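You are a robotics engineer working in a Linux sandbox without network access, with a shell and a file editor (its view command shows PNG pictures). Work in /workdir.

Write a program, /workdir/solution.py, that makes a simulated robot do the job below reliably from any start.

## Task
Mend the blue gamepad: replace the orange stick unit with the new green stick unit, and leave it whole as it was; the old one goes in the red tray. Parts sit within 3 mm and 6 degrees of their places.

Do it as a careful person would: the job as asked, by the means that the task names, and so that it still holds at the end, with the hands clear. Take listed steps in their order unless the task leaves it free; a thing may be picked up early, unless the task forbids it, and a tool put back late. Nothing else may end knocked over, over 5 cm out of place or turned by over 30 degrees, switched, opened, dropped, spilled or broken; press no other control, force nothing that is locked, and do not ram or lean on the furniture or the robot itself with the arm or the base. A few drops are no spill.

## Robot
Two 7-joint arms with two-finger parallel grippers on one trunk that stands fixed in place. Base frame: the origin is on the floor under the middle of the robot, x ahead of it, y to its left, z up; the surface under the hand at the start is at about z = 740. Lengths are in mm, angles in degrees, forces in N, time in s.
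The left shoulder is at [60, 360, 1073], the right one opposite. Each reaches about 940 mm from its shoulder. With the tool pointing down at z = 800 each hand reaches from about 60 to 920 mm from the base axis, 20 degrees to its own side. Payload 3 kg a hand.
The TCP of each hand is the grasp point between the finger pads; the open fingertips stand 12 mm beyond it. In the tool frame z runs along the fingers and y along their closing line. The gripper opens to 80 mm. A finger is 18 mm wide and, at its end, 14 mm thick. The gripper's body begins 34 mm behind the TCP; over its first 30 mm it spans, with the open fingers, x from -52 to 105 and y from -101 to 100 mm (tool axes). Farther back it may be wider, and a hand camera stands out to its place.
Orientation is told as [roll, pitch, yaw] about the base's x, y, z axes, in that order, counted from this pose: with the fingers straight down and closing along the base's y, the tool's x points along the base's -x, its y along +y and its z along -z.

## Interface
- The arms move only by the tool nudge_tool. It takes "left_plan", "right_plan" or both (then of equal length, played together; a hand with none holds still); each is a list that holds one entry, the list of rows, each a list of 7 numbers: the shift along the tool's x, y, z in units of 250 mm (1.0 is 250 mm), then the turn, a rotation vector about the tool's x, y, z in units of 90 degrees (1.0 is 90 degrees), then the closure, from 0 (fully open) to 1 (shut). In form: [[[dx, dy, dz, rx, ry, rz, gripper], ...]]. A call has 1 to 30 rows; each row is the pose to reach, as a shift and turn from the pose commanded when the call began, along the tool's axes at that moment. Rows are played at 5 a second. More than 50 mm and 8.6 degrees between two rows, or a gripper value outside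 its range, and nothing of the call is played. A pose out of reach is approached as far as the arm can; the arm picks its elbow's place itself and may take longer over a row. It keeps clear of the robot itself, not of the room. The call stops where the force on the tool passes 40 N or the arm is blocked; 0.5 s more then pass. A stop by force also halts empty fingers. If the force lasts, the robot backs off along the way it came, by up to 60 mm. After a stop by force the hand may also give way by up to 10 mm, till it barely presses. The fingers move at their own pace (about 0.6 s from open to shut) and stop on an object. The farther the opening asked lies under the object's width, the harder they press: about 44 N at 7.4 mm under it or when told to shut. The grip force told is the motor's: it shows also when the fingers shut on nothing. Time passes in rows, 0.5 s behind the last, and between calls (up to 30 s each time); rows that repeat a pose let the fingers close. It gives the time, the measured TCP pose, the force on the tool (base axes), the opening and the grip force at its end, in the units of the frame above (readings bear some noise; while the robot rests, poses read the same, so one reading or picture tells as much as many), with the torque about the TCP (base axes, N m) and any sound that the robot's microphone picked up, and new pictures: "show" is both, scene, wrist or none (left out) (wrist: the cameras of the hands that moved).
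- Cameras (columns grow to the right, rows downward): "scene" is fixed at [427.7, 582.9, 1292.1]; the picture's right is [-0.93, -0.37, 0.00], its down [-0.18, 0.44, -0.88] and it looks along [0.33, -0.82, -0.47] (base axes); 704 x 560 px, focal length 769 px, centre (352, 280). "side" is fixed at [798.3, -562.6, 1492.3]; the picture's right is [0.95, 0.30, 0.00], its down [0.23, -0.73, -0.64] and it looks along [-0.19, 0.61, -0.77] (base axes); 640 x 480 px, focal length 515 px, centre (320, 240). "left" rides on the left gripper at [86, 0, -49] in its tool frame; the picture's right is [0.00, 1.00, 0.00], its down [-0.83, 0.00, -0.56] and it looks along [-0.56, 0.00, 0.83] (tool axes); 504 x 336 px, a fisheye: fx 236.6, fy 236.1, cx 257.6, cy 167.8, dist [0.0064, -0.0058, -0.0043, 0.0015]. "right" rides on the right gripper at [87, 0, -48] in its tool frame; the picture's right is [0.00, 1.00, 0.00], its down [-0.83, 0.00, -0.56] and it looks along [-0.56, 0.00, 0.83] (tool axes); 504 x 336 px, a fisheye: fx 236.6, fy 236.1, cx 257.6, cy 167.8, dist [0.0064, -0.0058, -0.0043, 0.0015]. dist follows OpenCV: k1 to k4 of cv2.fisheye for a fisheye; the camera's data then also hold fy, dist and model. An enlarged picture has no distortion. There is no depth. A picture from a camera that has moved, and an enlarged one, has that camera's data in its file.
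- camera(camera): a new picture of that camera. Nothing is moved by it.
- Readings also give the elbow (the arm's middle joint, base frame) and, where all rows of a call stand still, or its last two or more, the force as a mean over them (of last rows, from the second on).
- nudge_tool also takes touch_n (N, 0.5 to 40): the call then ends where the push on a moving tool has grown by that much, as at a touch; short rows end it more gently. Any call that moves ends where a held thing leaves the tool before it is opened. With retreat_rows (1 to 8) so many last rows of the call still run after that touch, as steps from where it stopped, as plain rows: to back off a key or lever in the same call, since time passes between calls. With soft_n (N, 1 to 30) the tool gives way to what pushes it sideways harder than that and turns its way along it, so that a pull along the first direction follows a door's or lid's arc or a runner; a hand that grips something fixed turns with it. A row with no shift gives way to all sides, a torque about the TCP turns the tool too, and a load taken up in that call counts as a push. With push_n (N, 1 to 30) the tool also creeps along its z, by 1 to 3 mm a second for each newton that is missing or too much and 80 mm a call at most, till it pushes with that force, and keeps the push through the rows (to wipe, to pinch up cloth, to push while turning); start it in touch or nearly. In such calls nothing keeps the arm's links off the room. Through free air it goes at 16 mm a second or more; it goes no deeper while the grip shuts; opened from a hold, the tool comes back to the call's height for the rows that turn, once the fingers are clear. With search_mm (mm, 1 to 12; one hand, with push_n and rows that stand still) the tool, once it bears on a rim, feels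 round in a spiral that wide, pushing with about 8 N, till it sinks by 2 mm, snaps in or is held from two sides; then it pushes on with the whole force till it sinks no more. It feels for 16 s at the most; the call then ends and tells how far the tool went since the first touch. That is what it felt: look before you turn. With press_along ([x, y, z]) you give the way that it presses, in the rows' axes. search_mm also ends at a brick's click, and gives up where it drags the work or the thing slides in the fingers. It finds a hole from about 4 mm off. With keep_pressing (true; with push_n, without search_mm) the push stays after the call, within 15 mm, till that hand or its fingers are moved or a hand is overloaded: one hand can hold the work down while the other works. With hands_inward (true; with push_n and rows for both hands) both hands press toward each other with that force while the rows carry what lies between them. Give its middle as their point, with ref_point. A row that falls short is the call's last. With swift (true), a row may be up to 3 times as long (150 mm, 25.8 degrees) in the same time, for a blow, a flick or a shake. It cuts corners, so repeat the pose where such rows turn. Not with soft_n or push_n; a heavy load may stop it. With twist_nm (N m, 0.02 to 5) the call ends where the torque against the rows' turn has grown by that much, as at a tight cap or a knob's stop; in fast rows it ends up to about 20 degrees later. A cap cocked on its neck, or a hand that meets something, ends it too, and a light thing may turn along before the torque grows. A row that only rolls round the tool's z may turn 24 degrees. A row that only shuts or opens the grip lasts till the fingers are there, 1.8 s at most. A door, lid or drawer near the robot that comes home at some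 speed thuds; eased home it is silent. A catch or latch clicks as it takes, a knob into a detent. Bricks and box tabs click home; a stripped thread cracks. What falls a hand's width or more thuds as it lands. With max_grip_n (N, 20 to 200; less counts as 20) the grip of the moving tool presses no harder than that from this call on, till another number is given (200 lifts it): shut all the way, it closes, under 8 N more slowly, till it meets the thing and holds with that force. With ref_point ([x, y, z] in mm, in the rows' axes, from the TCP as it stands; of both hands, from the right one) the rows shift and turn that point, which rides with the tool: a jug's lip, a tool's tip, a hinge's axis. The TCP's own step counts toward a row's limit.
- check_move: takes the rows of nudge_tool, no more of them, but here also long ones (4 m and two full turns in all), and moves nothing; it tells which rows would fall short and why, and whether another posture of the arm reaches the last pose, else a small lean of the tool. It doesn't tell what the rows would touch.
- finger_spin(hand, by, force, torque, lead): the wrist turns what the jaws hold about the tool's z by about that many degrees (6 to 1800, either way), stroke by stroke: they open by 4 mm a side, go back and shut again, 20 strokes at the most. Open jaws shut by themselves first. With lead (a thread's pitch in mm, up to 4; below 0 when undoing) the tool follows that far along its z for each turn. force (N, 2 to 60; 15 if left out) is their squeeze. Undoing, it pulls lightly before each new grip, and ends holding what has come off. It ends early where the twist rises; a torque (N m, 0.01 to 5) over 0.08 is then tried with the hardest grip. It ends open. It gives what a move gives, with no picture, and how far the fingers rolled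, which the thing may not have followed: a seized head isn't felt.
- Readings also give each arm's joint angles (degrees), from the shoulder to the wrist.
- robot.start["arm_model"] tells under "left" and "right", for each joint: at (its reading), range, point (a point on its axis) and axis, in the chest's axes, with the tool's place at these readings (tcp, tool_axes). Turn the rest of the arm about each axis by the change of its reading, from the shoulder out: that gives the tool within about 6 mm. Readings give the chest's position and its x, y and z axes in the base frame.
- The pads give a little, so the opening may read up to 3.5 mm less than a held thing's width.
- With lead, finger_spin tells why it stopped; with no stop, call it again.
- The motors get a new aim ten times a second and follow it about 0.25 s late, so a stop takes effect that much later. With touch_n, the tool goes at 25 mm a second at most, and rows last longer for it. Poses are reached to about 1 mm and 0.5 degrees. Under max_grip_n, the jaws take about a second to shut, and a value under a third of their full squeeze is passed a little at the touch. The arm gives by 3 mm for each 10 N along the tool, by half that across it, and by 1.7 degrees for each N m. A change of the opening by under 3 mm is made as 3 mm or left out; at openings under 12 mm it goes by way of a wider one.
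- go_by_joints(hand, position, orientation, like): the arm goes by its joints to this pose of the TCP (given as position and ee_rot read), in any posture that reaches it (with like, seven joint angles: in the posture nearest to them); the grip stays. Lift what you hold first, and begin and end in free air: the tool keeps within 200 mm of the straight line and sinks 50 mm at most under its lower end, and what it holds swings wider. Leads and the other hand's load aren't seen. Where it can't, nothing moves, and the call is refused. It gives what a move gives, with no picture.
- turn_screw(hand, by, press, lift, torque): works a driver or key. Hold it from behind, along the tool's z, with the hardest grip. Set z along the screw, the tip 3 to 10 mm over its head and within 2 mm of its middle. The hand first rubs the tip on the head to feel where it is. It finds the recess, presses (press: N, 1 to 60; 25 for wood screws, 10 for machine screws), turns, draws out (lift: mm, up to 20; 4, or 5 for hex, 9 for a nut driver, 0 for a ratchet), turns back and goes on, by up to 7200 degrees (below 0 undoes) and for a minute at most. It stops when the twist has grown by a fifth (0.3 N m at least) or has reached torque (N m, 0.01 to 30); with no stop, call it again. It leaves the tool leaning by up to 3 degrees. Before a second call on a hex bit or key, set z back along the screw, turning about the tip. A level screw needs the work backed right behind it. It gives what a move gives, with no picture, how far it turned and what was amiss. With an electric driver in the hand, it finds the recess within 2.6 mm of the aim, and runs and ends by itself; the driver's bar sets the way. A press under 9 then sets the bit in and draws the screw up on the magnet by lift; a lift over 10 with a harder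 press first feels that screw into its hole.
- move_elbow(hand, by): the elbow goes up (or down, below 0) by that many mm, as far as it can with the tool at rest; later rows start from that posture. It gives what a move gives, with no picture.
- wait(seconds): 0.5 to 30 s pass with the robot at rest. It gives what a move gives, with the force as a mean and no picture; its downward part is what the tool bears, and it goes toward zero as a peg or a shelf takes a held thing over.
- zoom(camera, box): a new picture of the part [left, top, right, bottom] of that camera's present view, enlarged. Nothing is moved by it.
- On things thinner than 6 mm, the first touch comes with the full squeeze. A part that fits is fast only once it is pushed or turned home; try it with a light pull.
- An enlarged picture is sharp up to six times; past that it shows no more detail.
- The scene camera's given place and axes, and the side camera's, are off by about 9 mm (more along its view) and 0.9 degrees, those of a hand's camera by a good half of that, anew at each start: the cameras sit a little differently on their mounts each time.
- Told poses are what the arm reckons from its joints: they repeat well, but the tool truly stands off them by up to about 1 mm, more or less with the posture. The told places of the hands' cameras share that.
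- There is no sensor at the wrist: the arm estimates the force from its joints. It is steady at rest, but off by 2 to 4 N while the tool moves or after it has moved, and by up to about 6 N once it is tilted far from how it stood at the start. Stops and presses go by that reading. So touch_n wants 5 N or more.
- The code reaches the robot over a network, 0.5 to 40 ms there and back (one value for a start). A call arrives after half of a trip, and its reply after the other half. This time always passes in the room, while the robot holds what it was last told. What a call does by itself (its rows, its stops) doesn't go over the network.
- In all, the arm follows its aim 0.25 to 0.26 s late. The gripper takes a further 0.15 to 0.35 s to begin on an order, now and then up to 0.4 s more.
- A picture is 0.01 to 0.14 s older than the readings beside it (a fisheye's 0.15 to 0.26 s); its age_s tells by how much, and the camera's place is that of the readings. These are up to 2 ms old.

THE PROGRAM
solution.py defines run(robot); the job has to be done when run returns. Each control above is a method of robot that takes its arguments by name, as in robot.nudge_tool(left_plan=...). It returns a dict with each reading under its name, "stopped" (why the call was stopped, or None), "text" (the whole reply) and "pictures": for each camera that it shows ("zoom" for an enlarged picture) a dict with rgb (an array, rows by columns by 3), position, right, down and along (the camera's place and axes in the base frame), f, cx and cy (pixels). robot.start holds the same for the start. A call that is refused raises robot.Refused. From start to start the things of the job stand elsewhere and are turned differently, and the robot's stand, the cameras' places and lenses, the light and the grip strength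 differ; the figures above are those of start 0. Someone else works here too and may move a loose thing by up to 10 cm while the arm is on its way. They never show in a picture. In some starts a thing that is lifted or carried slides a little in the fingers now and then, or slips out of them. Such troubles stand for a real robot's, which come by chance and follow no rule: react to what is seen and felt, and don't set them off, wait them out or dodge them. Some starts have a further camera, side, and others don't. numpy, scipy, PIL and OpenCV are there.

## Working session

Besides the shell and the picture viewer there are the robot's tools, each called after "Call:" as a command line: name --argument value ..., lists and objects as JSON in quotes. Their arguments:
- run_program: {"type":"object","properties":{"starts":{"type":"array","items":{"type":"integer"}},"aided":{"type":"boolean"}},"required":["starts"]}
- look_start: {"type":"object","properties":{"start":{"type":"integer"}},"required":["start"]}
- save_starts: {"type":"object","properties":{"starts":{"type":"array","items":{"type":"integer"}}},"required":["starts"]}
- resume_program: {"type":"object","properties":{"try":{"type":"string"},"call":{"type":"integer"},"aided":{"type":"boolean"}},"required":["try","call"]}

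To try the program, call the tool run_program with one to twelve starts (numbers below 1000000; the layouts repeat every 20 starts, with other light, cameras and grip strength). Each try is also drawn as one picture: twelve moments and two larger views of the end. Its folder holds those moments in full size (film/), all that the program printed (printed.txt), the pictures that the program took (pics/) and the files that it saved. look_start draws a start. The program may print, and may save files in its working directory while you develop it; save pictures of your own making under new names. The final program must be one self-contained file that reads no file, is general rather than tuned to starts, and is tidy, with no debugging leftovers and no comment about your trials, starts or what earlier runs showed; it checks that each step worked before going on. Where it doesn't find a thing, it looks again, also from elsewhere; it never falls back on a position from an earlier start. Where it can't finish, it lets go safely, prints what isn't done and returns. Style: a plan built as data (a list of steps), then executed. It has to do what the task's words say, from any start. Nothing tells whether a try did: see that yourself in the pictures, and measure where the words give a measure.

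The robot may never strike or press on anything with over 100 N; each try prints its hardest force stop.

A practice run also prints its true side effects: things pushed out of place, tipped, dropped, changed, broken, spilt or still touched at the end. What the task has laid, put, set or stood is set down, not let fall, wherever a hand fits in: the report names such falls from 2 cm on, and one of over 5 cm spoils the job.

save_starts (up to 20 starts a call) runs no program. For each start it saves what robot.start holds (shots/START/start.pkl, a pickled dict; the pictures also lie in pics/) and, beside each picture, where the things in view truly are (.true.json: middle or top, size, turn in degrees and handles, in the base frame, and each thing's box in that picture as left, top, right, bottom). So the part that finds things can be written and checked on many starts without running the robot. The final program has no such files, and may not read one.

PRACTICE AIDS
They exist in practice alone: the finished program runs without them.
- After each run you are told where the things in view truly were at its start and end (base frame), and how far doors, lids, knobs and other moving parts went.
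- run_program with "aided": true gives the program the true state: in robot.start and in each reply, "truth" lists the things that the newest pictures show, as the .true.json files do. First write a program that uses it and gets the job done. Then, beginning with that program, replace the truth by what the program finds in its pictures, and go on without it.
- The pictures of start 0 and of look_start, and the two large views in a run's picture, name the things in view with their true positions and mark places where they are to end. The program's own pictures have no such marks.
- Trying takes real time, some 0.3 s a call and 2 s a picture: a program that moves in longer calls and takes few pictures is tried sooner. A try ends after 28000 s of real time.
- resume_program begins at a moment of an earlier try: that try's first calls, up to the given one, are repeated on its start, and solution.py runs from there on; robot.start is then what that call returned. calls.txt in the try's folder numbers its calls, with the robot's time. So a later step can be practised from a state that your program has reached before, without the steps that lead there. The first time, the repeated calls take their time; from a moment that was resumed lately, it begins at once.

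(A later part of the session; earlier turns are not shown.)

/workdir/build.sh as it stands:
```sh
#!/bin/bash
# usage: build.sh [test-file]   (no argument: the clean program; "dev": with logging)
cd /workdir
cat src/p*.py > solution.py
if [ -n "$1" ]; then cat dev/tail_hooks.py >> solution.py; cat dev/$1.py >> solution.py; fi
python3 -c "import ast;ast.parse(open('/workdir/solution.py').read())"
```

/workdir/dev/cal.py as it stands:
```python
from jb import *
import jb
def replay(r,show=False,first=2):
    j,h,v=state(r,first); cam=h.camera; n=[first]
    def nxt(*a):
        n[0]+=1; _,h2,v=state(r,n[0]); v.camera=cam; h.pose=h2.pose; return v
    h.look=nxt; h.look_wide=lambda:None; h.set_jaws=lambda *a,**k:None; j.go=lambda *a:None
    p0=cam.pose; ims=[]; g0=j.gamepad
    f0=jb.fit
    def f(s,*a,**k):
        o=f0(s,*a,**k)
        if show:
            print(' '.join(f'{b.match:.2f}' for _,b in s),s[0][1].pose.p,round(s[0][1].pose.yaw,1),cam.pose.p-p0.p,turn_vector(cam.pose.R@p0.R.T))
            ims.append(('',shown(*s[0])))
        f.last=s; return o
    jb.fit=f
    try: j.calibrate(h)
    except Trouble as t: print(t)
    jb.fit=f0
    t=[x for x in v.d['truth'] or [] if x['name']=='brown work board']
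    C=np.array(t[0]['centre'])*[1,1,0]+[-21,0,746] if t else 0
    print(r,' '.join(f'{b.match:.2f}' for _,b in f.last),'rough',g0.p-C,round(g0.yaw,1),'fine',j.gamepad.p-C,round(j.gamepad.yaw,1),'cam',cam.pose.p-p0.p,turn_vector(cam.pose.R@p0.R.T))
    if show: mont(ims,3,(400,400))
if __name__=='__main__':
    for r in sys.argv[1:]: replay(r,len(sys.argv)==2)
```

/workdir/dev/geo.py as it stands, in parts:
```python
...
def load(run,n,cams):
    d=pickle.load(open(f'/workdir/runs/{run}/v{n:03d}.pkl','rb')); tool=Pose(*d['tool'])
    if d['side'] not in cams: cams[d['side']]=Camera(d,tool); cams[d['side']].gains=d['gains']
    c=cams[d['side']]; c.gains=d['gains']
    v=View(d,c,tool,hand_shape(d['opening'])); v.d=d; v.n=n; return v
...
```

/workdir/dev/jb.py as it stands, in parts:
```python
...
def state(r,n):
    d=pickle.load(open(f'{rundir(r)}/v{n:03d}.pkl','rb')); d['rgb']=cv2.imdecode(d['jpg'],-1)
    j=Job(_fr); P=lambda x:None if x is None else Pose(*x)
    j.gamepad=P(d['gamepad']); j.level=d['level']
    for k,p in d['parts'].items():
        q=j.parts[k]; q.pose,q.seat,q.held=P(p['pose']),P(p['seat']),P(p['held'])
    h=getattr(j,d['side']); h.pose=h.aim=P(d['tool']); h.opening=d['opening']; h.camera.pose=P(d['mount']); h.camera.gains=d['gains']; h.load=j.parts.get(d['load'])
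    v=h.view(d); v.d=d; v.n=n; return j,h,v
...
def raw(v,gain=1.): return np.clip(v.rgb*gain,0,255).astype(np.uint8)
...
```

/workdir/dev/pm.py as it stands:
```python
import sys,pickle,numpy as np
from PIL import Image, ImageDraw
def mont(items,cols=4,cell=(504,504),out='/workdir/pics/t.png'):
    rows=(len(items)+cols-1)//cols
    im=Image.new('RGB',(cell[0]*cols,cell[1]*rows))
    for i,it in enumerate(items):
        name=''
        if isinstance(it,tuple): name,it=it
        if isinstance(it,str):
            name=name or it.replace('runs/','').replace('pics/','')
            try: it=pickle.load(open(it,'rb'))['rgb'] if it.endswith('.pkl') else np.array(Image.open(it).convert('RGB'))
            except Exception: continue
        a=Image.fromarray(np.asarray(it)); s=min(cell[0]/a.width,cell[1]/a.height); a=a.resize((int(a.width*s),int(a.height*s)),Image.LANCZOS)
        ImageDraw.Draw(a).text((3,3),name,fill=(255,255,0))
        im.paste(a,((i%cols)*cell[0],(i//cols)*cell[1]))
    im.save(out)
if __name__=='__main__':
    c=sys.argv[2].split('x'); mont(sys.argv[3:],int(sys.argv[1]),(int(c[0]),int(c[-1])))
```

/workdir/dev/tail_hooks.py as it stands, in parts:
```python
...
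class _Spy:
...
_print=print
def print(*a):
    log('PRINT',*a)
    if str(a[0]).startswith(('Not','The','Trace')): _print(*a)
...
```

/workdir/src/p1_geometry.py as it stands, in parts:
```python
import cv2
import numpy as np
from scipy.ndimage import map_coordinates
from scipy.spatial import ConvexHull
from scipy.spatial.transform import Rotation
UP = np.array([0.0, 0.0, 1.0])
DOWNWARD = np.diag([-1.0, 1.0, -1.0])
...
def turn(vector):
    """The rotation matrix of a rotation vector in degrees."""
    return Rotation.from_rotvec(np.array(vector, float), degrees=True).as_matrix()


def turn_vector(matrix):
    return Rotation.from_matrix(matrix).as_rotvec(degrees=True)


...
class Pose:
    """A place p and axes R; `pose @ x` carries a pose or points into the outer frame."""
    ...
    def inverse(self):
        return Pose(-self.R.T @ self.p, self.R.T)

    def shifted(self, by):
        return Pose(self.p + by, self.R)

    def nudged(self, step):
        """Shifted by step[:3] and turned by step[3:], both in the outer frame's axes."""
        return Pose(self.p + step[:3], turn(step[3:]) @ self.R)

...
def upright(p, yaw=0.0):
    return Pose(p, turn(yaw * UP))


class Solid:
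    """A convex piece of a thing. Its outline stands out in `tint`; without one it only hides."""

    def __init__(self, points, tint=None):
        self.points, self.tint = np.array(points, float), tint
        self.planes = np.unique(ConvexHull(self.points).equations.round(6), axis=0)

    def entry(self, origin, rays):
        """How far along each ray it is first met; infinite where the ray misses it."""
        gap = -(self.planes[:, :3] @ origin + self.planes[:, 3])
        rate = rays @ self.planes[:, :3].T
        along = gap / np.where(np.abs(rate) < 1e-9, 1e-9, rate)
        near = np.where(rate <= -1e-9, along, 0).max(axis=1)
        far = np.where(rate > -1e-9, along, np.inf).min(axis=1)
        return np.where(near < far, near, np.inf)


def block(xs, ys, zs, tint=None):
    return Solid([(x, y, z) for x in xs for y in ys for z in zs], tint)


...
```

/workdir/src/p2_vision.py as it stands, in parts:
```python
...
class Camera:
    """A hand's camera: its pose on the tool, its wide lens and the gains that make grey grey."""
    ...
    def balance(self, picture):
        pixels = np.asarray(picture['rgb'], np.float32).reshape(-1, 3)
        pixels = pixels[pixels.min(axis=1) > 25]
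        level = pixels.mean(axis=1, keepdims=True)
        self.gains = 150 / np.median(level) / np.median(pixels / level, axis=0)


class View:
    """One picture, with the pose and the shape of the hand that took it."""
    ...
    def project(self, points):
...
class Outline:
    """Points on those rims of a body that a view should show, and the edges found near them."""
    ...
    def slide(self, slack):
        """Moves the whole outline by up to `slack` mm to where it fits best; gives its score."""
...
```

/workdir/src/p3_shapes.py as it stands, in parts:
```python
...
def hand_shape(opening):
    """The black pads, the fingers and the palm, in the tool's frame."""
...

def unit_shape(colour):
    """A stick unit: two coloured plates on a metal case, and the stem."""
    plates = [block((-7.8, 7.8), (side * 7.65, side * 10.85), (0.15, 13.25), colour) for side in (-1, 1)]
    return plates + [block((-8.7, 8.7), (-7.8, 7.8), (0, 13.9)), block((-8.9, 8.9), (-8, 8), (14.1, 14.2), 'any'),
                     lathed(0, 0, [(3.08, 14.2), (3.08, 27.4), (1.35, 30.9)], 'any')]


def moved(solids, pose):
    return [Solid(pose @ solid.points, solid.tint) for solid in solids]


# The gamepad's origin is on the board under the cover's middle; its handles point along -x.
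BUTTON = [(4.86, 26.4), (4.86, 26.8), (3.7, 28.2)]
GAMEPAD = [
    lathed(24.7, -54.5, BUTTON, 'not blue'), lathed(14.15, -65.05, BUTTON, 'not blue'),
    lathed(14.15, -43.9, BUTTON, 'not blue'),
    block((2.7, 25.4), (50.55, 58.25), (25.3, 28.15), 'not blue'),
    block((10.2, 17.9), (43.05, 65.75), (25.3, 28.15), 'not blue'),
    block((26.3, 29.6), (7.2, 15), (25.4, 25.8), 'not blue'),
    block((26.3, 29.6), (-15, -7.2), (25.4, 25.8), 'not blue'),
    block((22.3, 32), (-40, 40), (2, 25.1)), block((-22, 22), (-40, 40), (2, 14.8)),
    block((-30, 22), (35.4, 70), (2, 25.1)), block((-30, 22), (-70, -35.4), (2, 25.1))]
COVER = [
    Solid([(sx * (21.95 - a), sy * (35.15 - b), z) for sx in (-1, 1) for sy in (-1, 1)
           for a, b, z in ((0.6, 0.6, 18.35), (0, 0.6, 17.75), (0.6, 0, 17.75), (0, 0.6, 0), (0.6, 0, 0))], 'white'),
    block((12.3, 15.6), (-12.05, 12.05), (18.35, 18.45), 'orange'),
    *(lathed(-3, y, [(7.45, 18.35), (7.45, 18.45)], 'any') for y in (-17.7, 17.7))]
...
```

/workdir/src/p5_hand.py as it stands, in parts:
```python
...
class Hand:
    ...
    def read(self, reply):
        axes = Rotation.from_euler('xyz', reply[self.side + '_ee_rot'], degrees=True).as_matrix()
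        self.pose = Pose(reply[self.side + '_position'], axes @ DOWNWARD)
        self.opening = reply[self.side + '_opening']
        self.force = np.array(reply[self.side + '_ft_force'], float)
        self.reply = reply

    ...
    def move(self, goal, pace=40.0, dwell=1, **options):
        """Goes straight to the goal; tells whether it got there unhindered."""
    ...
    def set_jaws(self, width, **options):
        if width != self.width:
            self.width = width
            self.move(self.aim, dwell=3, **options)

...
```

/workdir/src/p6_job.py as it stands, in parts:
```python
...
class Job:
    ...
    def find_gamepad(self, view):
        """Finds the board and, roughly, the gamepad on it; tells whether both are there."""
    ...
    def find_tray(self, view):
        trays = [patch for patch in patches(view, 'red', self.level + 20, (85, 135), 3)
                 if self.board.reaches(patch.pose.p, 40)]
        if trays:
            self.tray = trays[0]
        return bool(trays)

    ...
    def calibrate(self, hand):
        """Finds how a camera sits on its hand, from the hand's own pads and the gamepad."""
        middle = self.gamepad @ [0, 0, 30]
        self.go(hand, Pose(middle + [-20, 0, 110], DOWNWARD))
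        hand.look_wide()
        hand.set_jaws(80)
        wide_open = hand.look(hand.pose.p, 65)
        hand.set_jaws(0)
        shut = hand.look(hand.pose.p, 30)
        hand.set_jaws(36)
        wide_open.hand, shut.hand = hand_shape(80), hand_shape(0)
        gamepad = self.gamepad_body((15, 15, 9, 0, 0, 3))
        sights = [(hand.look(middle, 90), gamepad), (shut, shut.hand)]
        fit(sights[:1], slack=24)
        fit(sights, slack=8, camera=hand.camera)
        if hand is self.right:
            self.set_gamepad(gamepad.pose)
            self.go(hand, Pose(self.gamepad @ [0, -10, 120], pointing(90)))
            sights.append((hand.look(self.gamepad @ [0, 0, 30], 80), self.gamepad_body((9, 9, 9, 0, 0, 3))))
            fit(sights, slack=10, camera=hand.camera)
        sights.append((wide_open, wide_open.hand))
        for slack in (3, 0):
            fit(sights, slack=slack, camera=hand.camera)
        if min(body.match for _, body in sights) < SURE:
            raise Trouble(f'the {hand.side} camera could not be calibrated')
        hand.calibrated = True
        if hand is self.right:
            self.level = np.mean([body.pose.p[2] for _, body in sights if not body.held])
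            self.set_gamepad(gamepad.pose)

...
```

View /workdir/pics/t.png

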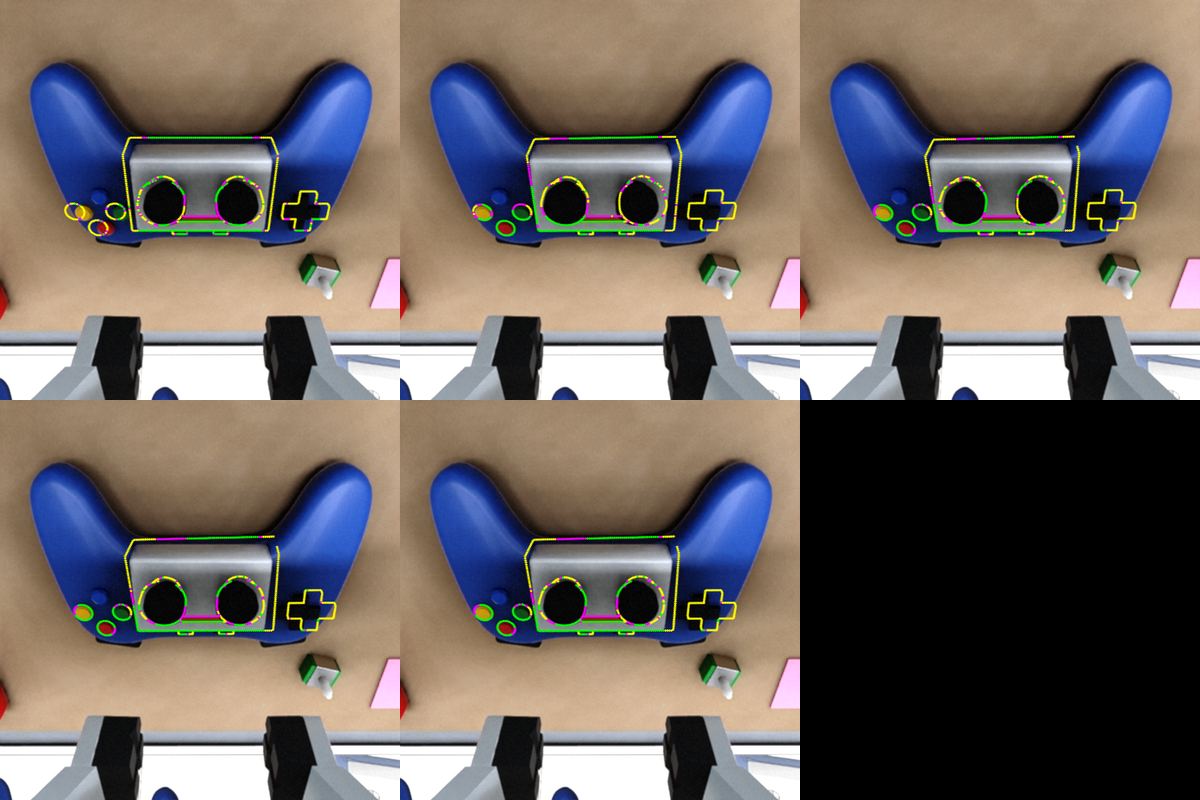

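```bash
cd /workdir && python3 - <<'E'
s=open('src/p6_job.py').read()
s=s.replace("""        fit(sights[:1], slack=24)
""","""        mount = hand.camera.pose

        def likeness(depth):
            hand.camera.pose = mount @ Pose([0, 0, depth])
            return Outline(*sights[0]).slide(24) + Outline(wide_open, wide_open.hand).slide(12)

        likeness(max(range(-20, 21, 4), key=likeness))
        fit(sights[:1], slack=24)
""")
open('src/p6_job.py','w').write(s)
E
cd dev && time python3 cal.py $(cd ../runs; ls -d 019_* 020_*) | cut -c1-190
```

```text
019_start1 0.90 0.99 0.95 0.97 rough [ 7.02  1.03 -1.  ] 0.4 fine [-0.21  0.33  0.86] 0.2 cam [ 6.07 -1.34 -6.55] [-0.23  0.06  0.42]
019_start10 0.94 1.00 0.96 0.97 rough [-1.21 -1.11 -1.  ] 0.1 fine [ 0.48  0.3  -0.05] 0.1 cam [-2.99  2.64 -3.56] [0.03 0.11 0.17]
019_start3 0.93 0.99 0.96 0.99 rough [ 8.76  0.73 -1.  ] -0.5 fine [ 0.52 -0.11  0.3 ] -0.1 cam [-1.55  2.7   7.25] [ 0.46  0.36 -0.32]
019_start8 0.94 0.98 0.96 1.00 rough [-0.88  1.89 -1.  ] 0.2 fine [ 0.75 -0.26 -0.27] -0.1 cam [-4.25  0.76  3.97] [-0.17 -0.08  0.05]
020_start22 0.95 0.98 0.96 0.98 rough [-2.01  4.43 -1.  ] -0.3 fine [ 0.65 -0.07  0.47] -0.1 cam [-1.11 -1.16 -4.09] [ 0.29 -0.28  0.22]
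020_start24 0.96 0.99 0.97 0.98 rough [ 3.33 -3.98 -1.  ] -0.7 fine [ 0.51 -0.04 -0.06] -0.1 cam [ 3.42 -0.43 -0.13] [-0.18 -0.35 -0.51]
020_start25 0.91 0.99 0.96 0.99 rough [ 4.88  2.16 -1.  ] -0.1 fine [0.75 0.54 0.84] 0.0 cam [ 1.48 -0.91 -0.79] [ 0.01  0.22 -0.12]
020_start26 0.93 0.99 0.95 0.97 rough [-2.24  3.24 -1.  ] 0.2 fine [0.39 0.23 0.1 ] 0.0 cam [-0.66  1.5  -3.59] [ 0.42 -0.39  0.26]
020_start27 0.93 0.99 0.97 0.96 rough [-1.37  1.98 -1.  ] -0.1 fine [0.48 0.22 0.3 ] -0.1 cam [-3.98 -0.5   1.18] [0.58 0.01 0.22]
020_start29 0.92 0.98 0.95 0.97 rough [ 3.4   4.11 -1.  ] 0.2 fine [-0.39 -0.57 -0.01] -0.2 cam [ 7.49 -1.96 -4.9 ] [ 0.18 -0.24  0.39]
020_start31 0.93 0.99 0.97 0.95 rough [ 1.91  2.98 -1.  ] 0.4 fine [0.5  0.18 0.41] 0.0 cam [-0.27  2.23  5.1 ] [ 0.18 -0.68  0.07]
020_start33 0.90 0.99 0.94 0.96 rough [ 6.19  1.4  -1.  ] 0.2 fine [-0.15  0.45  0.61] 0.1 cam [ 10.72  -0.59 -17.42] [0.02 0.06 0.04]
020_start35 0.91 0.99 0.96 0.99 rough [-1.09  5.54 -1.  ] -0.7 fine [0.2  0.37 0.33] 0.0 cam [-2.85 -1.9   5.85] [ 0.33 -0.43 -0.18]
020_start36 0.95 0.98 0.97 0.97 rough [ 2.49 -1.23 -1.  ] -0.0 fine [0.78 0.69 1.65] -0.0 cam [ 2.49 -0.42 -6.92] [-0.37  0.1  -0.11]
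real	1m12.642s
user	1m0.942s
sys	0m1.112s
```

```bash
cd /workdir && sed -i 's/range(-20, 21, 4), key=likeness/range(-28, 29, 4), key=likeness/' src/p6_job.py && cat > dev/stick.py <<'E'
def run(robot):
    spy=_SPY[0]=_Spy(robot)
    class H(Hand):
        def __init__(s):
            s.robot,s.side=spy,'right'; s.read(robot.start); s.aim=s.pose; s.width=18.2
    h=H(); p0=h.pose
    def show(t):
        r=spy.camera(camera='right')
        T=[x for x in r['truth'] if 'thumb' in x['name'] and np.linalg.norm(np.array(x['centre'])-h.pose.p)<45]
        _print(t,'o',h.opening,'g',h.reply['right_finger_force'],'tcp',(h.pose.p-p0.p).round(1),[((np.array(x['centre'])-p0.p).round(0),x['tilt']) for x in T],h.force.round(0))
    show('start')
    h.set_jaws(22); show('22')
    h.set_jaws(26); show('26')
    h.set_jaws(36); show('36')
    h.set_jaws(18.2); show('18')
    h.set_jaws(36); show('36')
    h.move(h.aim.shifted(-2*UP),pace=2); show('down')
    h.set_jaws(50); show('50')
    h.move(h.aim.shifted(26*UP),pace=15); show('up')
    r=spy.check_move(right_plan=[[[0.1,0,-0.2,0,0,0,0],[0.1,0.1,-0.2,0,0.3,0,0]]]); _print({k:v for k,v in r.items() if k!='truth' and not k.startswith(('left','right','chest'))})
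    r=spy.check_move(right_plan=[[[0.1,0,-0.2,0,0,0,0],[0.1,2.1,-0.2,0,0.3,0,0]]]); _print({k:v for k,v in r.items() if k!='truth' and not k.startswith(('left','right','chest'))})
E
./build.sh stick; python3 - <<'E'
import pickle,glob
for r,nm in (('020_start22','green stick'),('020_start31','stick cover'),('020_start35','black thumb')):
    last=None
    for f in sorted(glob.glob(f'/workdir/runs/{r}/v*.pkl'))[:42]:
        d=pickle.load(open(f,'rb')); T=sorted((tuple(int(c) for c in t['centre']),t['yaw']) for t in d['truth'] or [] if t['name'].startswith(nm))
        if T!=last and T and (r[-2:]!='35' or f[-7:-4]>'030'): print(r,f[-7:-4],d['tag'],d['tool'][0].round(0),T)
        last=T or last
E
```

```text
020_start22 001 lookouts<survey [ 600.  -40. 1000.] [((759, 45, 761), -22.0)]
020_start22 003 calibrate<survey [657. 104. 885.] [((676, 83, 772), -90.0), ((759, 45, 761), -22.0)]
020_start22 004 calibrate<survey [657. 104. 885.] [((759, 45, 761), -22.0)]
020_start22 005 calibrate<survey [657. 104. 885.] [((676, 83, 772), -90.0), ((759, 45, 761), -22.0)]
020_start22 008 identify:new_unit<search [752.  49. 829.] [((766, 137, 761), 16.0)]
020_start31 001 lookouts<survey [ 600.  -40. 1000.] [((679, 50, 771), -90.0)]
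020_start31 025 see_gamepad<take [679.  50. 805.] [((679, 50, 770), -90.0)]
020_start31 026 see_load:cover<take [680.  50. 826.] [((680, 50, 806), -90.0)]
020_start31 027 see_load:cover<put [609. -79. 786.] [((609, -79, 767), -90.0)]
020_start31 028 see_part:cover<put [609. -80. 790.] [((609, -80, 755), -90.0)]
020_start31 039 see_part:cover<take [609. -80. 789.] [((635, -94, 755), -93.0)]
020_start35 038 see_part:left_thumb_grip<take [ 564. -216.  788.] [((365, -475, 749), 6.0), ((628, -179, 754), -90.0)]
```

Call:
resume_program --try "runs/020_start35" --call 99 --aided true

```text
start 35: the program ran to its end; ended at 132 s after 19 calls; force stops 0; side effects: none; picture: runs/022_start35/film.png
truly, at the start (base frame, mm): green stick unit middle [793.0, 99.0, 758.0], turned -50.0 degrees; black thumb grip middle [626.0, 18.0, 787.0], turned -90.0 degrees; black thumb grip middle [626.0, -17.0, 787.0], turned -90.0 degrees; stick cover middle [629.0, 0.0, 771.0], turned -90.0 degrees; mend tray top [710.0, -195.0, 750.0], turned -90.0 degrees; red tray middle [710.0, -195.0, 757.0], turned -90.0 degrees; blue gamepad middle [622.0, 0.0, 760.0], turned -90.0 degrees; brown work board middle [650.0, 0.0, 762.0], turned -90.0 degrees; blue jack plug middle [738.0, -426.0, 746.0], turned -90.0 degrees; yellow jack plug middle [766.0, -444.0, 746.0], turned -90.0 degrees; yellow cloth middle [599.0, 552.0, 763.0], its own corners [[597.0, 558.0, 741.0], [569.0, 457.0, 741.0], [581.0, 527.0, 800.0], [620.0, 670.0, 741.0]], 22% lying open; blue gamepad leaflet middle [920.0, 64.0, 873.0], turned -89.0 degrees; blue patch lead middle [604.0, -528.0, 742.0]; yellow patch lead middle [629.0, -528.0, 742.0]; white patch lead middle [654.0, -528.0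, 742.0]
truly, at the end (base frame, mm): green stick unit middle [544.0, 2.0, 761.0], turned -91.0 degrees; green stick unit middle [626.0, -17.0, 772.0], turned -90.0 degrees; black thumb grip middle [633.0, -125.0, 754.0], turned -90.0 degrees; black thumb grip middle [564.0, -215.0, 754.0], turned -90.0 degrees; stick cover middle [629.0, 0.0, 771.0], turned -90.0 degrees; orange stick unit middle [626.0, 18.0, 772.0], turned -90.0 degrees; mend tray top [710.0, -195.0, 750.0], turned -90.0 degrees; red tray middle [710.0, -195.0, 757.0], turned -90.0 degrees; blue gamepad middle [622.0, 0.0, 760.0], turned -90.0 degrees; brown work board middle [650.0, 0.0, 762.0], turned -90.0 degrees; yellow cloth middle [599.0, 552.0, 763.0], its own corners [[597.0, 558.0, 741.0], [569.0, 457.0, 741.0], [581.0, 527.0, 800.0], [620.0, 670.0, 741.0]], 22% lying open; blue jack plug middle [738.0, -426.0, 746.0], turned -90.0 degrees; blue gamepad leaflet middle [920.0, 64.0, 873.0], turned -89.0 degrees; yellow jack plug middle [766.0, -444.0, 746.0], turned -90.0 degrees; white jack plug middle [794.0, -462.0, 746.0], turned -90.0 degrees; red jack plug middle [823.0, -480.0, 746.0], turned -90.0 degrees
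start o 19.7 g 10.3 tcp [0. 0. 0.] [(array([ 0.,  0., -8.]), 1)] [-1. -1.  4.]
22 o 21.7 g 0.1 tcp [ 0.4  0.1 -0.3] [(array([ 2.,  0., -8.]), 0)] [ 0. -0.  4.]
26 o 25.6 g 0.1 tcp [-0.4 -0.1 -0.4] [(array([ 2., -0., -8.]), 1)] [-1.  1.  4.]
36 o 35.7 g 0.3 tcp [-0.1  0.  -0.8] [(array([ 6.,  0., -8.]), 8)] [ 0. -0.  2.]
18 o 18.8 g 3.6 tcp [-0.2  0.  -0.3] [(array([-0., -0., -8.]), 4)] [-0. -1.  3.]
36 o 35.8 g 0.1 tcp [-0.2  0.  -1.3] [(array([-2.,  0., -8.]), 0)] [ 0.  0. -0.]
down o 35.8 g 0.0 tcp [-0.2  0.  -3.3] [(array([-2.,  0., -8.]), 0)] [-1. -0.  0.]
50 o 49.8 g 0.0 tcp [-0.3  0.  -3.3] [(array([-2.,  0., -8.]), 0)] [-1. -0.  0.]
up o 49.8 g 0.1 tcp [-0.1  0.  22.8] [(array([-2.,  0., -8.]), 0)] [-0.  1. -1.]
{'stopped': None, 'text': 'every row is in reach', 'every row is in reach': '', 'pictures': {}}
{'stopped': None, 'text': 'every row is in reach', 'every row is in reach': '', 'pictures': {}}
```

```bash
cd /workdir && python3 - <<'E'
import json,glob,numpy as np
for s in range(20):
    T={}
    for f in glob.glob(f'shots/{s}/pics/*.true.json'):
        J=json.load(open(f)); J=J if isinstance(J,list) else J.get('things',J)
        for t in J:
            if 'centre' in t: T.setdefault(t['name'],t)
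    b=np.array(T['brown work board']['centre']); C=b-[21,0,0]; l=T.get('blue gamepad leaflet')
    g=[t for n,t in T.items() if n.startswith('green stick')][0]
    print(s,b[:2],'reach',round(np.hypot(C[0]-3-60,C[1]+18+360)),'leaflet',l and (np.array(l['centre'])-C)[:2],l and l['yaw'],'green',(np.array(g['centre'])-C)[:2],g['tilt'])
E
cd dev && python3 - <<'E'
from jb import *
j,h,v=state('019_start3',6); v0=state('019_start3',5)[2]; j,h,_=state('019_start3',7); 
v0.camera=h.camera
ims=[]
for view,z in ((v0,12),(v0,22)):
    k=5; U,V=np.meshgrid(np.arange(-80,70,1/k),np.arange(-100,100,1/k),indexing='ij')
    px=view.project(j.gamepad@np.stack([U,V,U*0+z],-1)).astype(np.float32)
    im=cv2.remap(raw(view),px[...,0],px[...,1],cv2.INTER_LINEAR)
    for u in range(-80,70,10): cv2.line(im,(0,(u+80)*k),(1000,(u+80)*k),(255,255,0),1); cv2.putText(im,str(u),(2,(u+80)*k),0,0.5,(255,255,255))
    for w in range(-100,100,10): cv2.line(im,((w+100)*k,0),((w+100)*k,750),(255,255,0),1); cv2.putText(im,str(w),((w+100)*k,14),0,0.5,(255,255,255))
    ims.append(im)
cv2.imwrite('/workdir/pics/t.png',ims[0][...,::-1])
E
```

```text
0 [700. -50.] reach 698 leaflet [268. -24.] -90.0 green [108. 162.] 0
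1 [ 650. -150.] reach 610 leaflet None None green [143. 194.] 0
2 [700. 100.] reach 780 leaflet None None green [ 80. -55.] 0
3 [700.   0.] reach 723 leaflet None None green [125. 178.] 8
4 [ 700. -100.] reach 676 leaflet None None green [138. 211.] 0
5 [650.   0.] reach 681 leaflet None None green [ 31. 113.] 0
6 [650.  50.] reach 710 leaflet None None green [148. 143.] 0
7 [ 650. -100.] reach 631 leaflet None None green [126. 205.] 7
8 [650.  50.] reach 710 leaflet [278. -25.] -89.0 green [69. 12.] 0
9 [750.  50.] reach 792 leaflet None None green [ 10. 207.] 0
10 [700.   0.] reach 723 leaflet None None green [160. 188.] 23
11 [700.  50.] reach 750 leaflet None None green [ 48. 132.] 0
12 [ 650. -100.] reach 631 leaflet [275.  25.] -92.0 green [ 93. -37.] 0
13 [650. -50.] reach 654 leaflet [267.  19.] -90.0 green [77. 82.] 0
14 [650.  50.] reach 710 leaflet [272. -57.] -90.0 green [109.  11.] 0
15 [650.   0.] reach 681 leaflet [291.  64.] -89.0 green [164.  99.] 16
16 [650. -50.] reach 654 leaflet [283.  18.] -92.0 green [ 58. 208.] 0
17 [650.   0.] reach 681 leaflet [290.   5.] -92.0 green [ 25. 181.] 0
18 [750. -50.] reach 742 leaflet None None green [ 94. -17.] 0
19 [650.   0.] reach 681 leaflet None None green [ 29. 155.] 0
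```

View /workdir/pics/t.png

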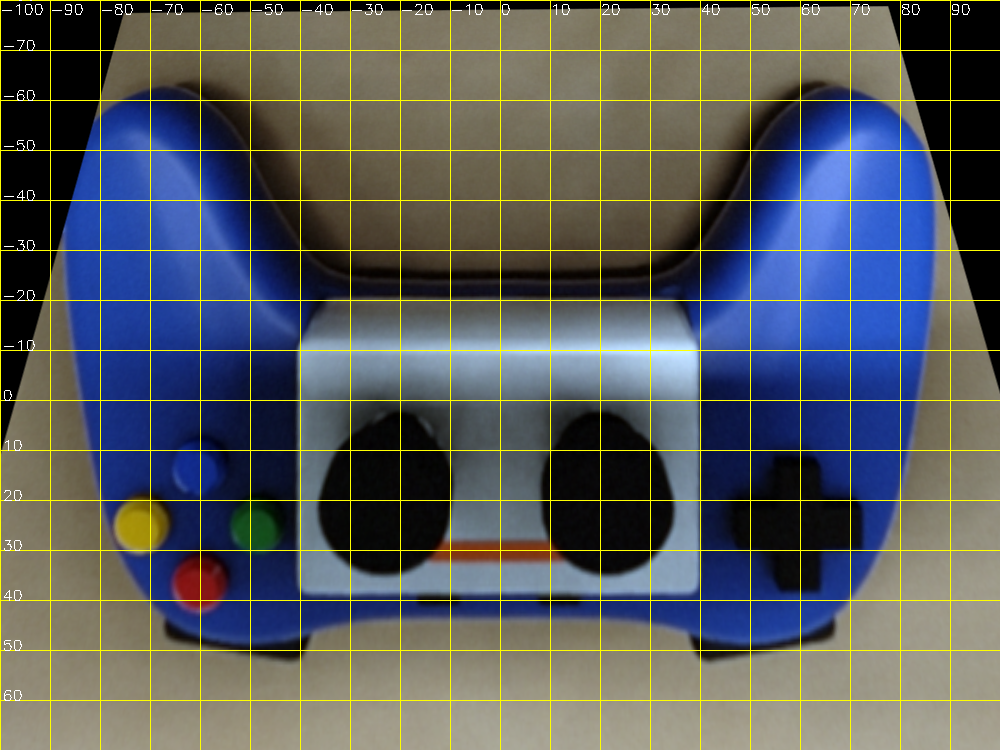

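```bash
cd /workdir && cat > dev/lean.py <<'E'
def run(robot):
    spy=_SPY[0]=_Spy(robot)
    h=Hand(spy,'right')
    for w in (0,36):
      h.set_jaws(w)
      for pitch in ((0,-20,-25,-30,45,55,60,65,75) if w==0 else (0,45)):
        R=turn(-90*UP)@DOWNWARD@turn([0,pitch,0])
        h.move(Pose([450,-100,830],R)); h.move(Pose([450,-100,790],R))
        h.move(Pose([450,-100,745],R),pace=3,touch_n=6)
        _print(w,pitch,'x_up',round(R[2,0],2),'z',(h.pose.p[2]-740).round(1),h.force.round(0),np.round(h.reply['right_ft_torque'],2),'short' in h.reply['text'])
        h.move(Pose([450,-100,830],R))
E
./build.sh lean
```

```text
(no output)
```

Call:
run_program --starts '[0]' --aided true

```text
start 0: the program ran to its end; ended at 80 s after 46 calls; force stops 0; side effects: none; picture: runs/023_start0/film.png
truly, at the start (base frame, mm): green stick unit middle [787.0, 112.0, 763.0], turned 38.0 degrees; black thumb grip middle [676.0, -32.0, 787.0], turned -90.0 degrees; black thumb grip middle [676.0, -67.0, 787.0], turned -90.0 degrees; stick cover middle [679.0, -50.0, 771.0], turned -90.0 degrees; mend tray top [760.0, -245.0, 750.0], turned -90.0 degrees; red tray middle [760.0, -245.0, 757.0], turned -90.0 degrees; blue gamepad middle [672.0, -50.0, 760.0], turned -90.0 degrees; brown work board middle [700.0, -50.0, 762.0], turned -90.0 degrees; blue jack plug middle [788.0, -476.0, 746.0], turned -90.0 degrees; yellow jack plug middle [816.0, -494.0, 746.0], turned -90.0 degrees; blue gamepad leaflet middle [947.0, -74.0, 873.0], turned -90.0 degrees; blue patch lead middle [653.0, -578.0, 742.0]; yellow patch lead middle [678.0, -578.0, 742.0]; white patch lead middle [704.0, -578.0, 742.0]; white jack plug middle [844.0, -512.0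, 746.0], turned -90.0 degrees; red patch lead middle [731.0, -578.0, 742.0]
truly, at the end (base frame, mm): green stick unit middle [787.0, 112.0, 763.0], turned 38.0 degrees; black thumb grip middle [676.0, -32.0, 787.0], turned -90.0 degrees; black thumb grip middle [676.0, -67.0, 787.0], turned -90.0 degrees; stick cover middle [679.0, -50.0, 771.0], turned -90.0 degrees; mend tray top [760.0, -245.0, 750.0], turned -90.0 degrees; blue gamepad middle [672.0, -50.0, 760.0], turned -90.0 degrees; brown work board middle [700.0, -50.0, 762.0], turned -90.0 degrees; red tray middle [760.0, -245.0, 757.0], turned -90.0 degrees
0 0 x_up 0.0 z 12.4 [-2. -1.  1.] [-0.  -0.  -0.2] False
0 -20 x_up -0.34 z 14.6 [-3.  0.  2.] [-0.2 -0.3 -0. ] False
0 -25 x_up -0.42 z 15.1 [-3. -0.  3.] [ 0.1 -0.   0. ] False
0 -30 x_up -0.5 z 15.2 [-3.  0.  2.] [-0.1 -0.1  0.2] False
0 45 x_up 0.71 z 15.0 [ 1. -3.  0.] [ 0.3 -0.1  0.1] False
0 55 x_up 0.82 z 16.7 [ 2. -3.  1.] [0.2 0.1 0.1] False
0 60 x_up 0.87 z 22.3 [ 2. -4.  3.] [0.1 0.3 0.3] False
0 65 x_up 0.91 z 28.1 [ 4. -4.  1.] [0.2 0.2 0.2] False
0 75 x_up 0.97 z 38.6 [ 4. -6.  3.] [0.1 0.2 0.3] False
36 0 x_up 0.0 z 12.3 [-1.  0.  2.] [ 0.1 -0.  -0.3] False
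36 45 x_up 0.71 z 15.0 [ 1. -2.  2.] [ 0.2  0.  -0.1] False
```

```bash
cd /workdir && sed -i 's/for w in (0,36)/for w in (0,)/; s/(0,-20,-25,-30,45,55,60,65,75)/(-33,-37,-42,-50)/; s/790\],R))/800],R))/' dev/lean.py && ./build.sh lean
```

```text
(no output)
```

Call:
run_program --starts '[0]' --aided true

```text
start 0: the program ran to its end; ended at 30 s after 17 calls; force stops 0; side effects: none; picture: runs/024_start0/film.png
truly, at the start (base frame, mm): green stick unit middle [787.0, 112.0, 763.0], turned 38.0 degrees; black thumb grip middle [676.0, -32.0, 787.0], turned -90.0 degrees; black thumb grip middle [676.0, -67.0, 787.0], turned -90.0 degrees; stick cover middle [679.0, -50.0, 771.0], turned -90.0 degrees; mend tray top [760.0, -245.0, 750.0], turned -90.0 degrees; red tray middle [760.0, -245.0, 757.0], turned -90.0 degrees; blue gamepad middle [672.0, -50.0, 760.0], turned -90.0 degrees; brown work board middle [700.0, -50.0, 762.0], turned -90.0 degrees; blue jack plug middle [788.0, -476.0, 746.0], turned -90.0 degrees; yellow jack plug middle [816.0, -494.0, 746.0], turned -90.0 degrees; blue gamepad leaflet middle [947.0, -74.0, 873.0], turned -90.0 degrees; blue patch lead middle [653.0, -578.0, 742.0]; yellow patch lead middle [678.0, -578.0, 742.0]; white patch lead middle [704.0, -578.0, 742.0]; white jack plug middle [844.0, -512.0, 746.0], turned -90.0 degrees; red patch lead middle [731.0, -578.0, 742.0]
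truly, at the end (base frame, mm): green stick unit middle [787.0, 112.0, 763.0], turned 38.0 degrees; black thumb grip middle [676.0, -32.0, 787.0], turned -90.0 degrees; black thumb grip middle [676.0, -67.0, 787.0], turned -90.0 degrees; stick cover middle [679.0, -50.0, 771.0], turned -90.0 degrees; mend tray top [760.0, -245.0, 750.0], turned -90.0 degrees; blue gamepad middle [672.0, -50.0, 760.0], turned -90.0 degrees; brown work board middle [700.0, -50.0, 762.0], turned -90.0 degrees; red tray middle [760.0, -245.0, 757.0], turned -90.0 degrees
0 -33 x_up -0.54 z 15.3 [-3. -2.  1.] [-0.1 -0.1 -0.1] False
0 -37 x_up -0.6 z 18.3 [-3.  1.  2.] [-0.2  0.1  0.1] False
0 -42 x_up -0.67 z 27.0 [-3. -1.  2.] [ 0.1 -0.1  0.3] False
0 -50 x_up -0.77 z 41.4 [-4. -1.  2.] [0.  0.1 0. ] False
```

```bash
cd /workdir/dev && python3 - <<'E'
from jb import *
j,h,_=state('019_start3',7); v=state('019_start3',1)[2]; v.camera=h.camera
ims=[]
for z in (0,22,36):
    k=2; U,V=np.meshgrid(np.arange(-60,160,1/k),np.arange(-310,310,1/k),indexing='ij')
    px=v.project(j.gamepad@np.stack([U,V,U*0+z],-1)).astype(np.float32)
    im=cv2.remap(raw(v),px[...,0],px[...,1],cv2.INTER_CUBIC)
    for u in range(-60,160,20): cv2.line(im,(0,(u+60)*k),(1240,(u+60)*k),(255,255,0),1); cv2.putText(im,str(u),(600,(u+60)*k),0,0.4,(255,255,255))
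    for w in range(-300,310,20): cv2.line(im,((w+310)*k,0),((w+310)*k,440),(255,255,0),1); cv2.putText(im,str(w),((w+310)*k,14),0,0.35,(255,255,255))
    ims.append(im)
cv2.imwrite('/workdir/pics/t.png',np.vstack(ims[1:])[...,::-1])
j.find_gamepad(v); j.find_tray(v); print(j.board.size,j.board.pose.p,j.board.pose.yaw,j.tray.size,j.tray.pose.p,j.tray.pose.yaw)
E
```

```text
[261.25 591.69] [699.2    2.58 746.41] -0.05912017822265624 [ 90.85 106.3 ] [ 755.13 -193.42  766.41] 0.8343365788459779
```

View /workdir/pics/t.png

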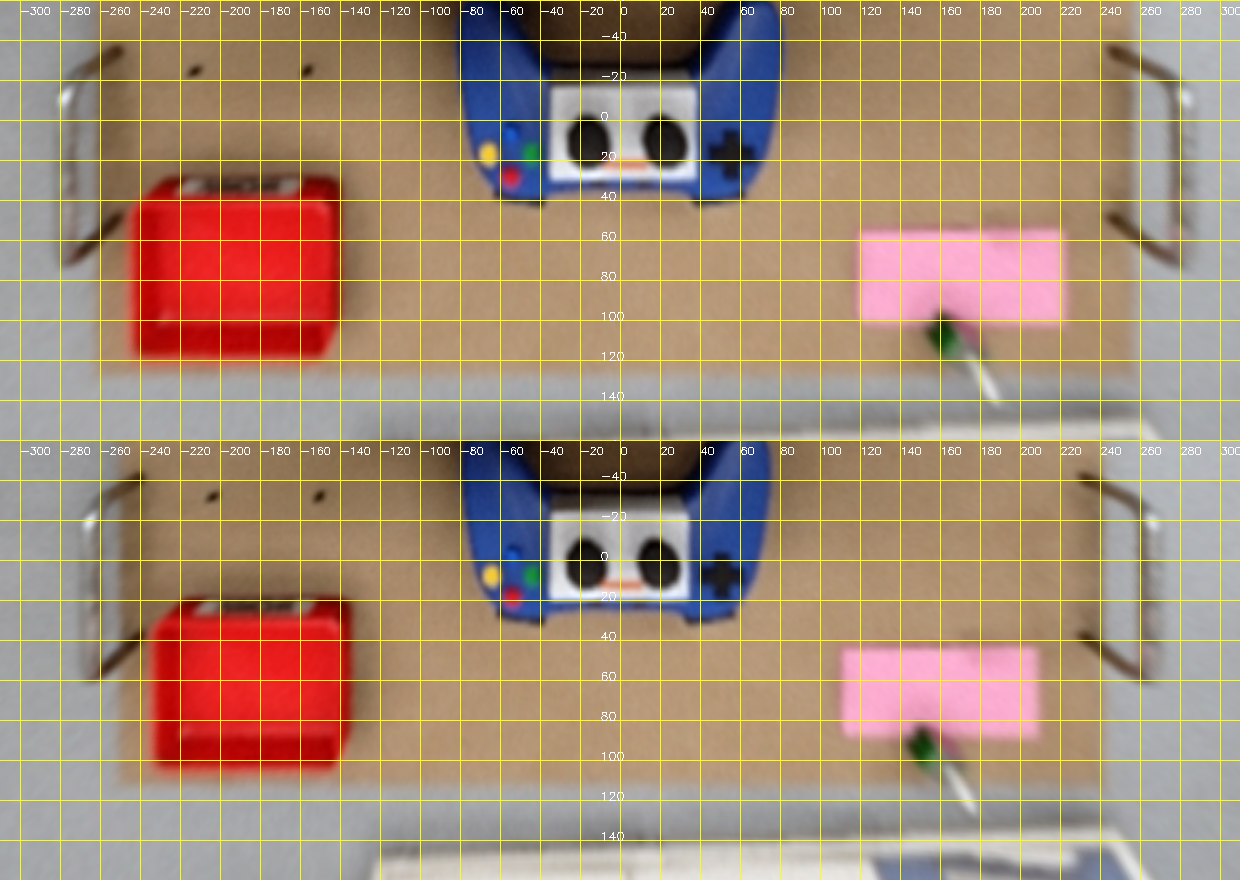

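```bash
cd /workdir && mkdir -p old && cp -r src old/src_v1 && python3 - <<'E'
s=open('src/p1_geometry.py').read()
s=s.replace('''import cv2
import numpy as np
from scipy.ndimage import map_coordinates
''','''"""Mends the gamepad: thumb grips and cover off, orange stick unit into the tray, green one in,
cover and thumb grips back on. Things are found by fitting their outlines to the hands' pictures."""
from collections import namedtuple

import cv2
import numpy as np
from scipy.ndimage import map_coordinates, maximum_filter1d
''')
s=s.replace('''    def entry(self, origin, rays):
        """How far along each ray it is first met; infinite where the ray misses it."""
        gap = -(self.planes[:, :3] @ origin + self.planes[:, 3])
        rate = rays @ self.planes[:, :3].T
''','''    def entry(self, origins, rays, margin=0.0):
        """How far along each ray it is first met, if grown by `margin`; infinite for a miss."""
        gap = margin - (origins @ self.planes[:, :3].T + self.planes[:, 3])
        rate = rays @ self.planes[:, :3].T
''')
s=s.replace('''class Solid:
''','''def between(start, goal, pace):
    """Poses of a tool, `pace` mm apart, up to the goal; it turns by way of its downward pose."""
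    first, last = (np.r_[pose.p, turn_vector(pose.R @ DOWNWARD)] for pose in (start, goal))
    count = int(max(np.linalg.norm((last - first)[:3]) / pace, np.linalg.norm((last - first)[3:]) / 7.5)) + 1
    return [Pose(step[:3], turn(step[3:]) @ DOWNWARD) for step in np.linspace(first, last, count + 1)[1:]]


class Solid:
''')
s=s.rstrip()+'''


def moved(solids, pose):
    return [Solid(pose @ solid.points, solid.tint) for solid in solids]


def headway(points, bodies, margin):
    """How high each point stands over the bodies, if those are grown by `margin`."""
    heights = np.full(len(points), np.inf)
    for body in bodies:
        inward = body.pose.inverse()
        above = inward @ (points + 500 * UP)
        for solid in body.solids:
            heights = np.minimum(heights, solid.entry(above, inward.R @ -UP, margin) - 500)
    return heights


'''
open('src/p1_geometry.py','w').write(s)

s=open('src/p3_shapes.py').read()
s=s.replace('''def moved(solids, pose):
    return [Solid(pose @ solid.points, solid.tint) for solid in solids]


''','')
s=s.replace('''def unit_shape(colour):''','''def hand_points(opening):
    """Points all over that side of a hand which faces the work, in the tool's frame."""
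    fingers = [(x, side * (opening / 2 + y), z) for side in (-1, 1) for x in (-9, 0, 9)
               for y, z in ((0, 12.3), (7, 12.3), (14, 12.3), (17, -5), (25, -20))]
    ribs = ((-60, -120, 45), (-52, -46, 45), (-31, -34, 101), (0, -34, 101), (31, -34, 101),
            (63, -41, 45), (95, -48, 45), (105, -64, 45))
    return np.array(fingers + [(x, y, z) for x, z, half in ribs for y in np.linspace(-half, half, half // 7)])


def unit_shape(colour):''')
s=s.replace('''    block((-30, 22), (35.4, 70), (2, 25.1)), block((-30, 22), (-70, -35.4), (2, 25.1))]
''','''    *(block((-22, 22), (side * 35.4, side * 45), (2, 25.1)) for side in (-1, 1)),
    *(Solid([(x, side * y, z) for x, y, z in WING]) for side in (-1, 1))]
''')
s=s.replace('''GAMEPAD = [''','''WING = [(x, y, z) for z in (0, 14) for x, y in ((-26, 37), (-55, 53), (-61, 66), (-55, 78), (-35, 83), (15, 78),
                                                (44, 63), (46, 39))]
WING += [(x, y, 25.1) for x, y in ((-20, 40), (-42, 60), (-35, 74), (15, 73), (34, 62), (34, 40))]
GAMEPAD = [''')
s=s.rstrip()+'''

# The board on the table, its handles, and a slope that keeps the hands off what stands behind it.
BENCH = [block((-130, 130), (-280, 280), (-20, 0)), block((-900, 900), (-900, 900), (-20, -6)),
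         *(block((-50, 50), (side * 257, side * 273), (0, 38)) for side in (-1, 1)),
         Solid([(x, y, z) for y in (-350, 350) for x, z in ((146, -6), (332, 270), (332, -6))])]
TRAY = [block((-44, 44), (-52, 52), (0, 4)),
        *(block((side * 34, side * 45), (-53, 53), (0, 22)) for side in (-1, 1)),
        *(block((-45, 45), (side * 45, side * 53), (0, 22)) for side in (-1, 1))]


'''
open('src/p3_shapes.py','w').write(s)
E
cat > src/p5_hand.py <<'E'
# ---------------------------------------------------------------- the hands

GIVE = 0.45         # mm that the arm yields for each newton with which it presses down


class Trouble(Exception):
    """A step did not work out."""


def pointing(yaw, pitch=0.0):
    """Tool axes: fingers down and turned by yaw, the wrist leaning away from the camera's side by pitch."""
    return turn(yaw * UP) @ DOWNWARD @ turn([0, pitch, 0])


def pitch_of(axis):
    """The pitch at which a hand holds an axis, given in the tool's frame, upright."""
    return np.degrees(np.arctan2(axis[0], -axis[2]))


class Hand:
    def __init__(self, robot, side):
        self.robot, self.side = robot, side
        outward = 1 if side == 'left' else -1
        self.shoulder = np.array([60, 360 * outward, 1073])
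        self.rest = Pose([480, 430 * outward, 1000], DOWNWARD)
        self.read(robot.start)
        self.aim, self.width = self.pose, 80.0
        self.camera = Camera(robot.start['pictures'][side], self.pose)
        self.calibrated, self.load, self.snapped = False, None, False

    def read(self, reply):
        axes = Rotation.from_euler('xyz', reply[self.side + '_ee_rot'], degrees=True).as_matrix()
        self.pose = Pose(reply[self.side + '_position'], axes @ DOWNWARD)
        self.opening = reply[self.side + '_opening']
        self.force = np.array(reply[self.side + '_ft_force'], float)
        self.reply = reply
        if 'snap' in reply['text'].partition('heard:')[2]:
            self.snapped = True

    @property
    def grips(self):
        """Whether the fingers press on something."""
        return self.opening > 2 and self.reply[self.side + '_finger_force'] > 1

    def plan(self, poses):
        inward = self.aim.inverse()
        rows = [np.r_[step.p / 250, turn_vector(step.R) / 90, 1 - self.width / 80].tolist()
                for step in (inward @ pose for pose in poses)]
        return {self.side + '_plan': [rows]}

    def reaches(self, pose):
        way = between(self.aim, pose, 45)
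        return 'every row is in reach' in self.robot.check_move(**self.plan(way[::-3][::-1]))['text']

    def follow(self, way, dwell=1, **options):
        """Goes through the poses, one a row; tells whether it got to the last unhindered."""
        length = 30 - dwell
        for poses in (way[first:first + length] for first in range(0, len(way), length)):
            goal = poses[-1]
            self.read(self.robot.nudge_tool(**self.plan(poses + [goal] * dwell), **options))
            miss = np.r_[self.pose.p - goal.p, turn_vector(self.pose.R @ goal.R.T)]
            if self.reply['stopped'] or np.abs(miss).max() > 3 or 'push_n' in options:
                self.aim = self.pose
                return False
            self.aim = goal.nudged(miss - 0.7 * np.clip(miss, -0.8, 0.8))
        return True

    def move(self, goal, pace=40.0, **options):
        return self.follow(between(self.aim, goal, pace), **options)

    def rise(self, height, pace=15.0):
        return self.move(self.aim.shifted(height * UP), pace)

    def push(self, force, **options):
        """Presses straight down with a force and eases off again; gives the height that it got to."""
        self.move(self.aim, dwell=12, push_n=force, press_along=list(self.pose.R.T @ -UP), **options)
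        reached = self.pose.p[2]
        self.rise(GIVE * max(self.force[2] - 2, 0), pace=4)
        self.aim = self.pose
        return reached

    def set_jaws(self, width, **options):
        if width != self.width:
            self.width = width
            self.move(self.aim, dwell=3, **options)

    def view(self, picture):
        return View(picture, self.camera, self.pose, hand_shape(self.opening))

    def look_wide(self):
        self.read(self.robot.wait(seconds=0.5))
        picture = self.robot.camera(camera=self.side)['pictures'][self.side]
        if not self.calibrated:
            self.camera.balance(picture)
        return self.view(picture)

    def look(self, point, radius):
        """An enlarged picture of what lies within `radius` mm of a point."""
        self.read(self.robot.wait(seconds=0.5))
        wide = self.view(self.camera.wide)
        size = np.array(wide.rgb.shape[1::-1])
        half = np.clip(wide.focal[0] * np.arctan2(radius, np.linalg.norm(point - wide.eye.p)), 42, 150)
        middle = np.clip(wide.project(point), half, size - half)
        box = [int(edge) for edge in np.r_[middle - half, middle + half]]
        return self.view(self.robot.zoom(camera=self.side, box=box)['pictures']['zoom'])


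E
python3 -c "
import pickle; d=pickle.load(open('/workdir/shots/0/start.pkl','rb')); print(list(d)); print(repr(d.get('text'))[:300])"; grep -h "heard" runs/0[12]*/log.txt | sed 's/.*\[\(.*heard[^]]*\)\].*/\1/' | sort | uniq -c
```

```text
['stopped', 'text', 'time_s', 'left_position', 'left_ee_rot', 'left_ft_force', 'left_ft_torque', 'left_opening', 'left_finger_force', 'left_joint angles', 'left_elbow', 'right_position', 'right_ee_rot', 'right_ft_force', 'right_ft_torque', 'right_opening', 'right_finger_force', 'right_joint angles', 'right_elbow', 'chest position', 'chest axes', 'pictures', 'arm_model']
'time_s: 0.0\nleft_position: [514.3, 166.1, 1054.6]\nleft_ee_rot: [0.0, 0.0, 0.0]\nleft_ft_force: [0.0, 0.0, 0.0]\nleft_ft_torque: [0.0, 0.0, 0.0]\nleft_opening: 80.0\nleft_finger_force: 0.0\nleft_joint angles: [17.8, -8.1, 5.2, 130.4, 0.9, 57.7, 22.5]\nleft_elbow: [92.9, 342.1, 1396.8]\nright_posit
     15 'heard: pop'
      9 'heard: snap'
      1 'heard: thud, thud'
```

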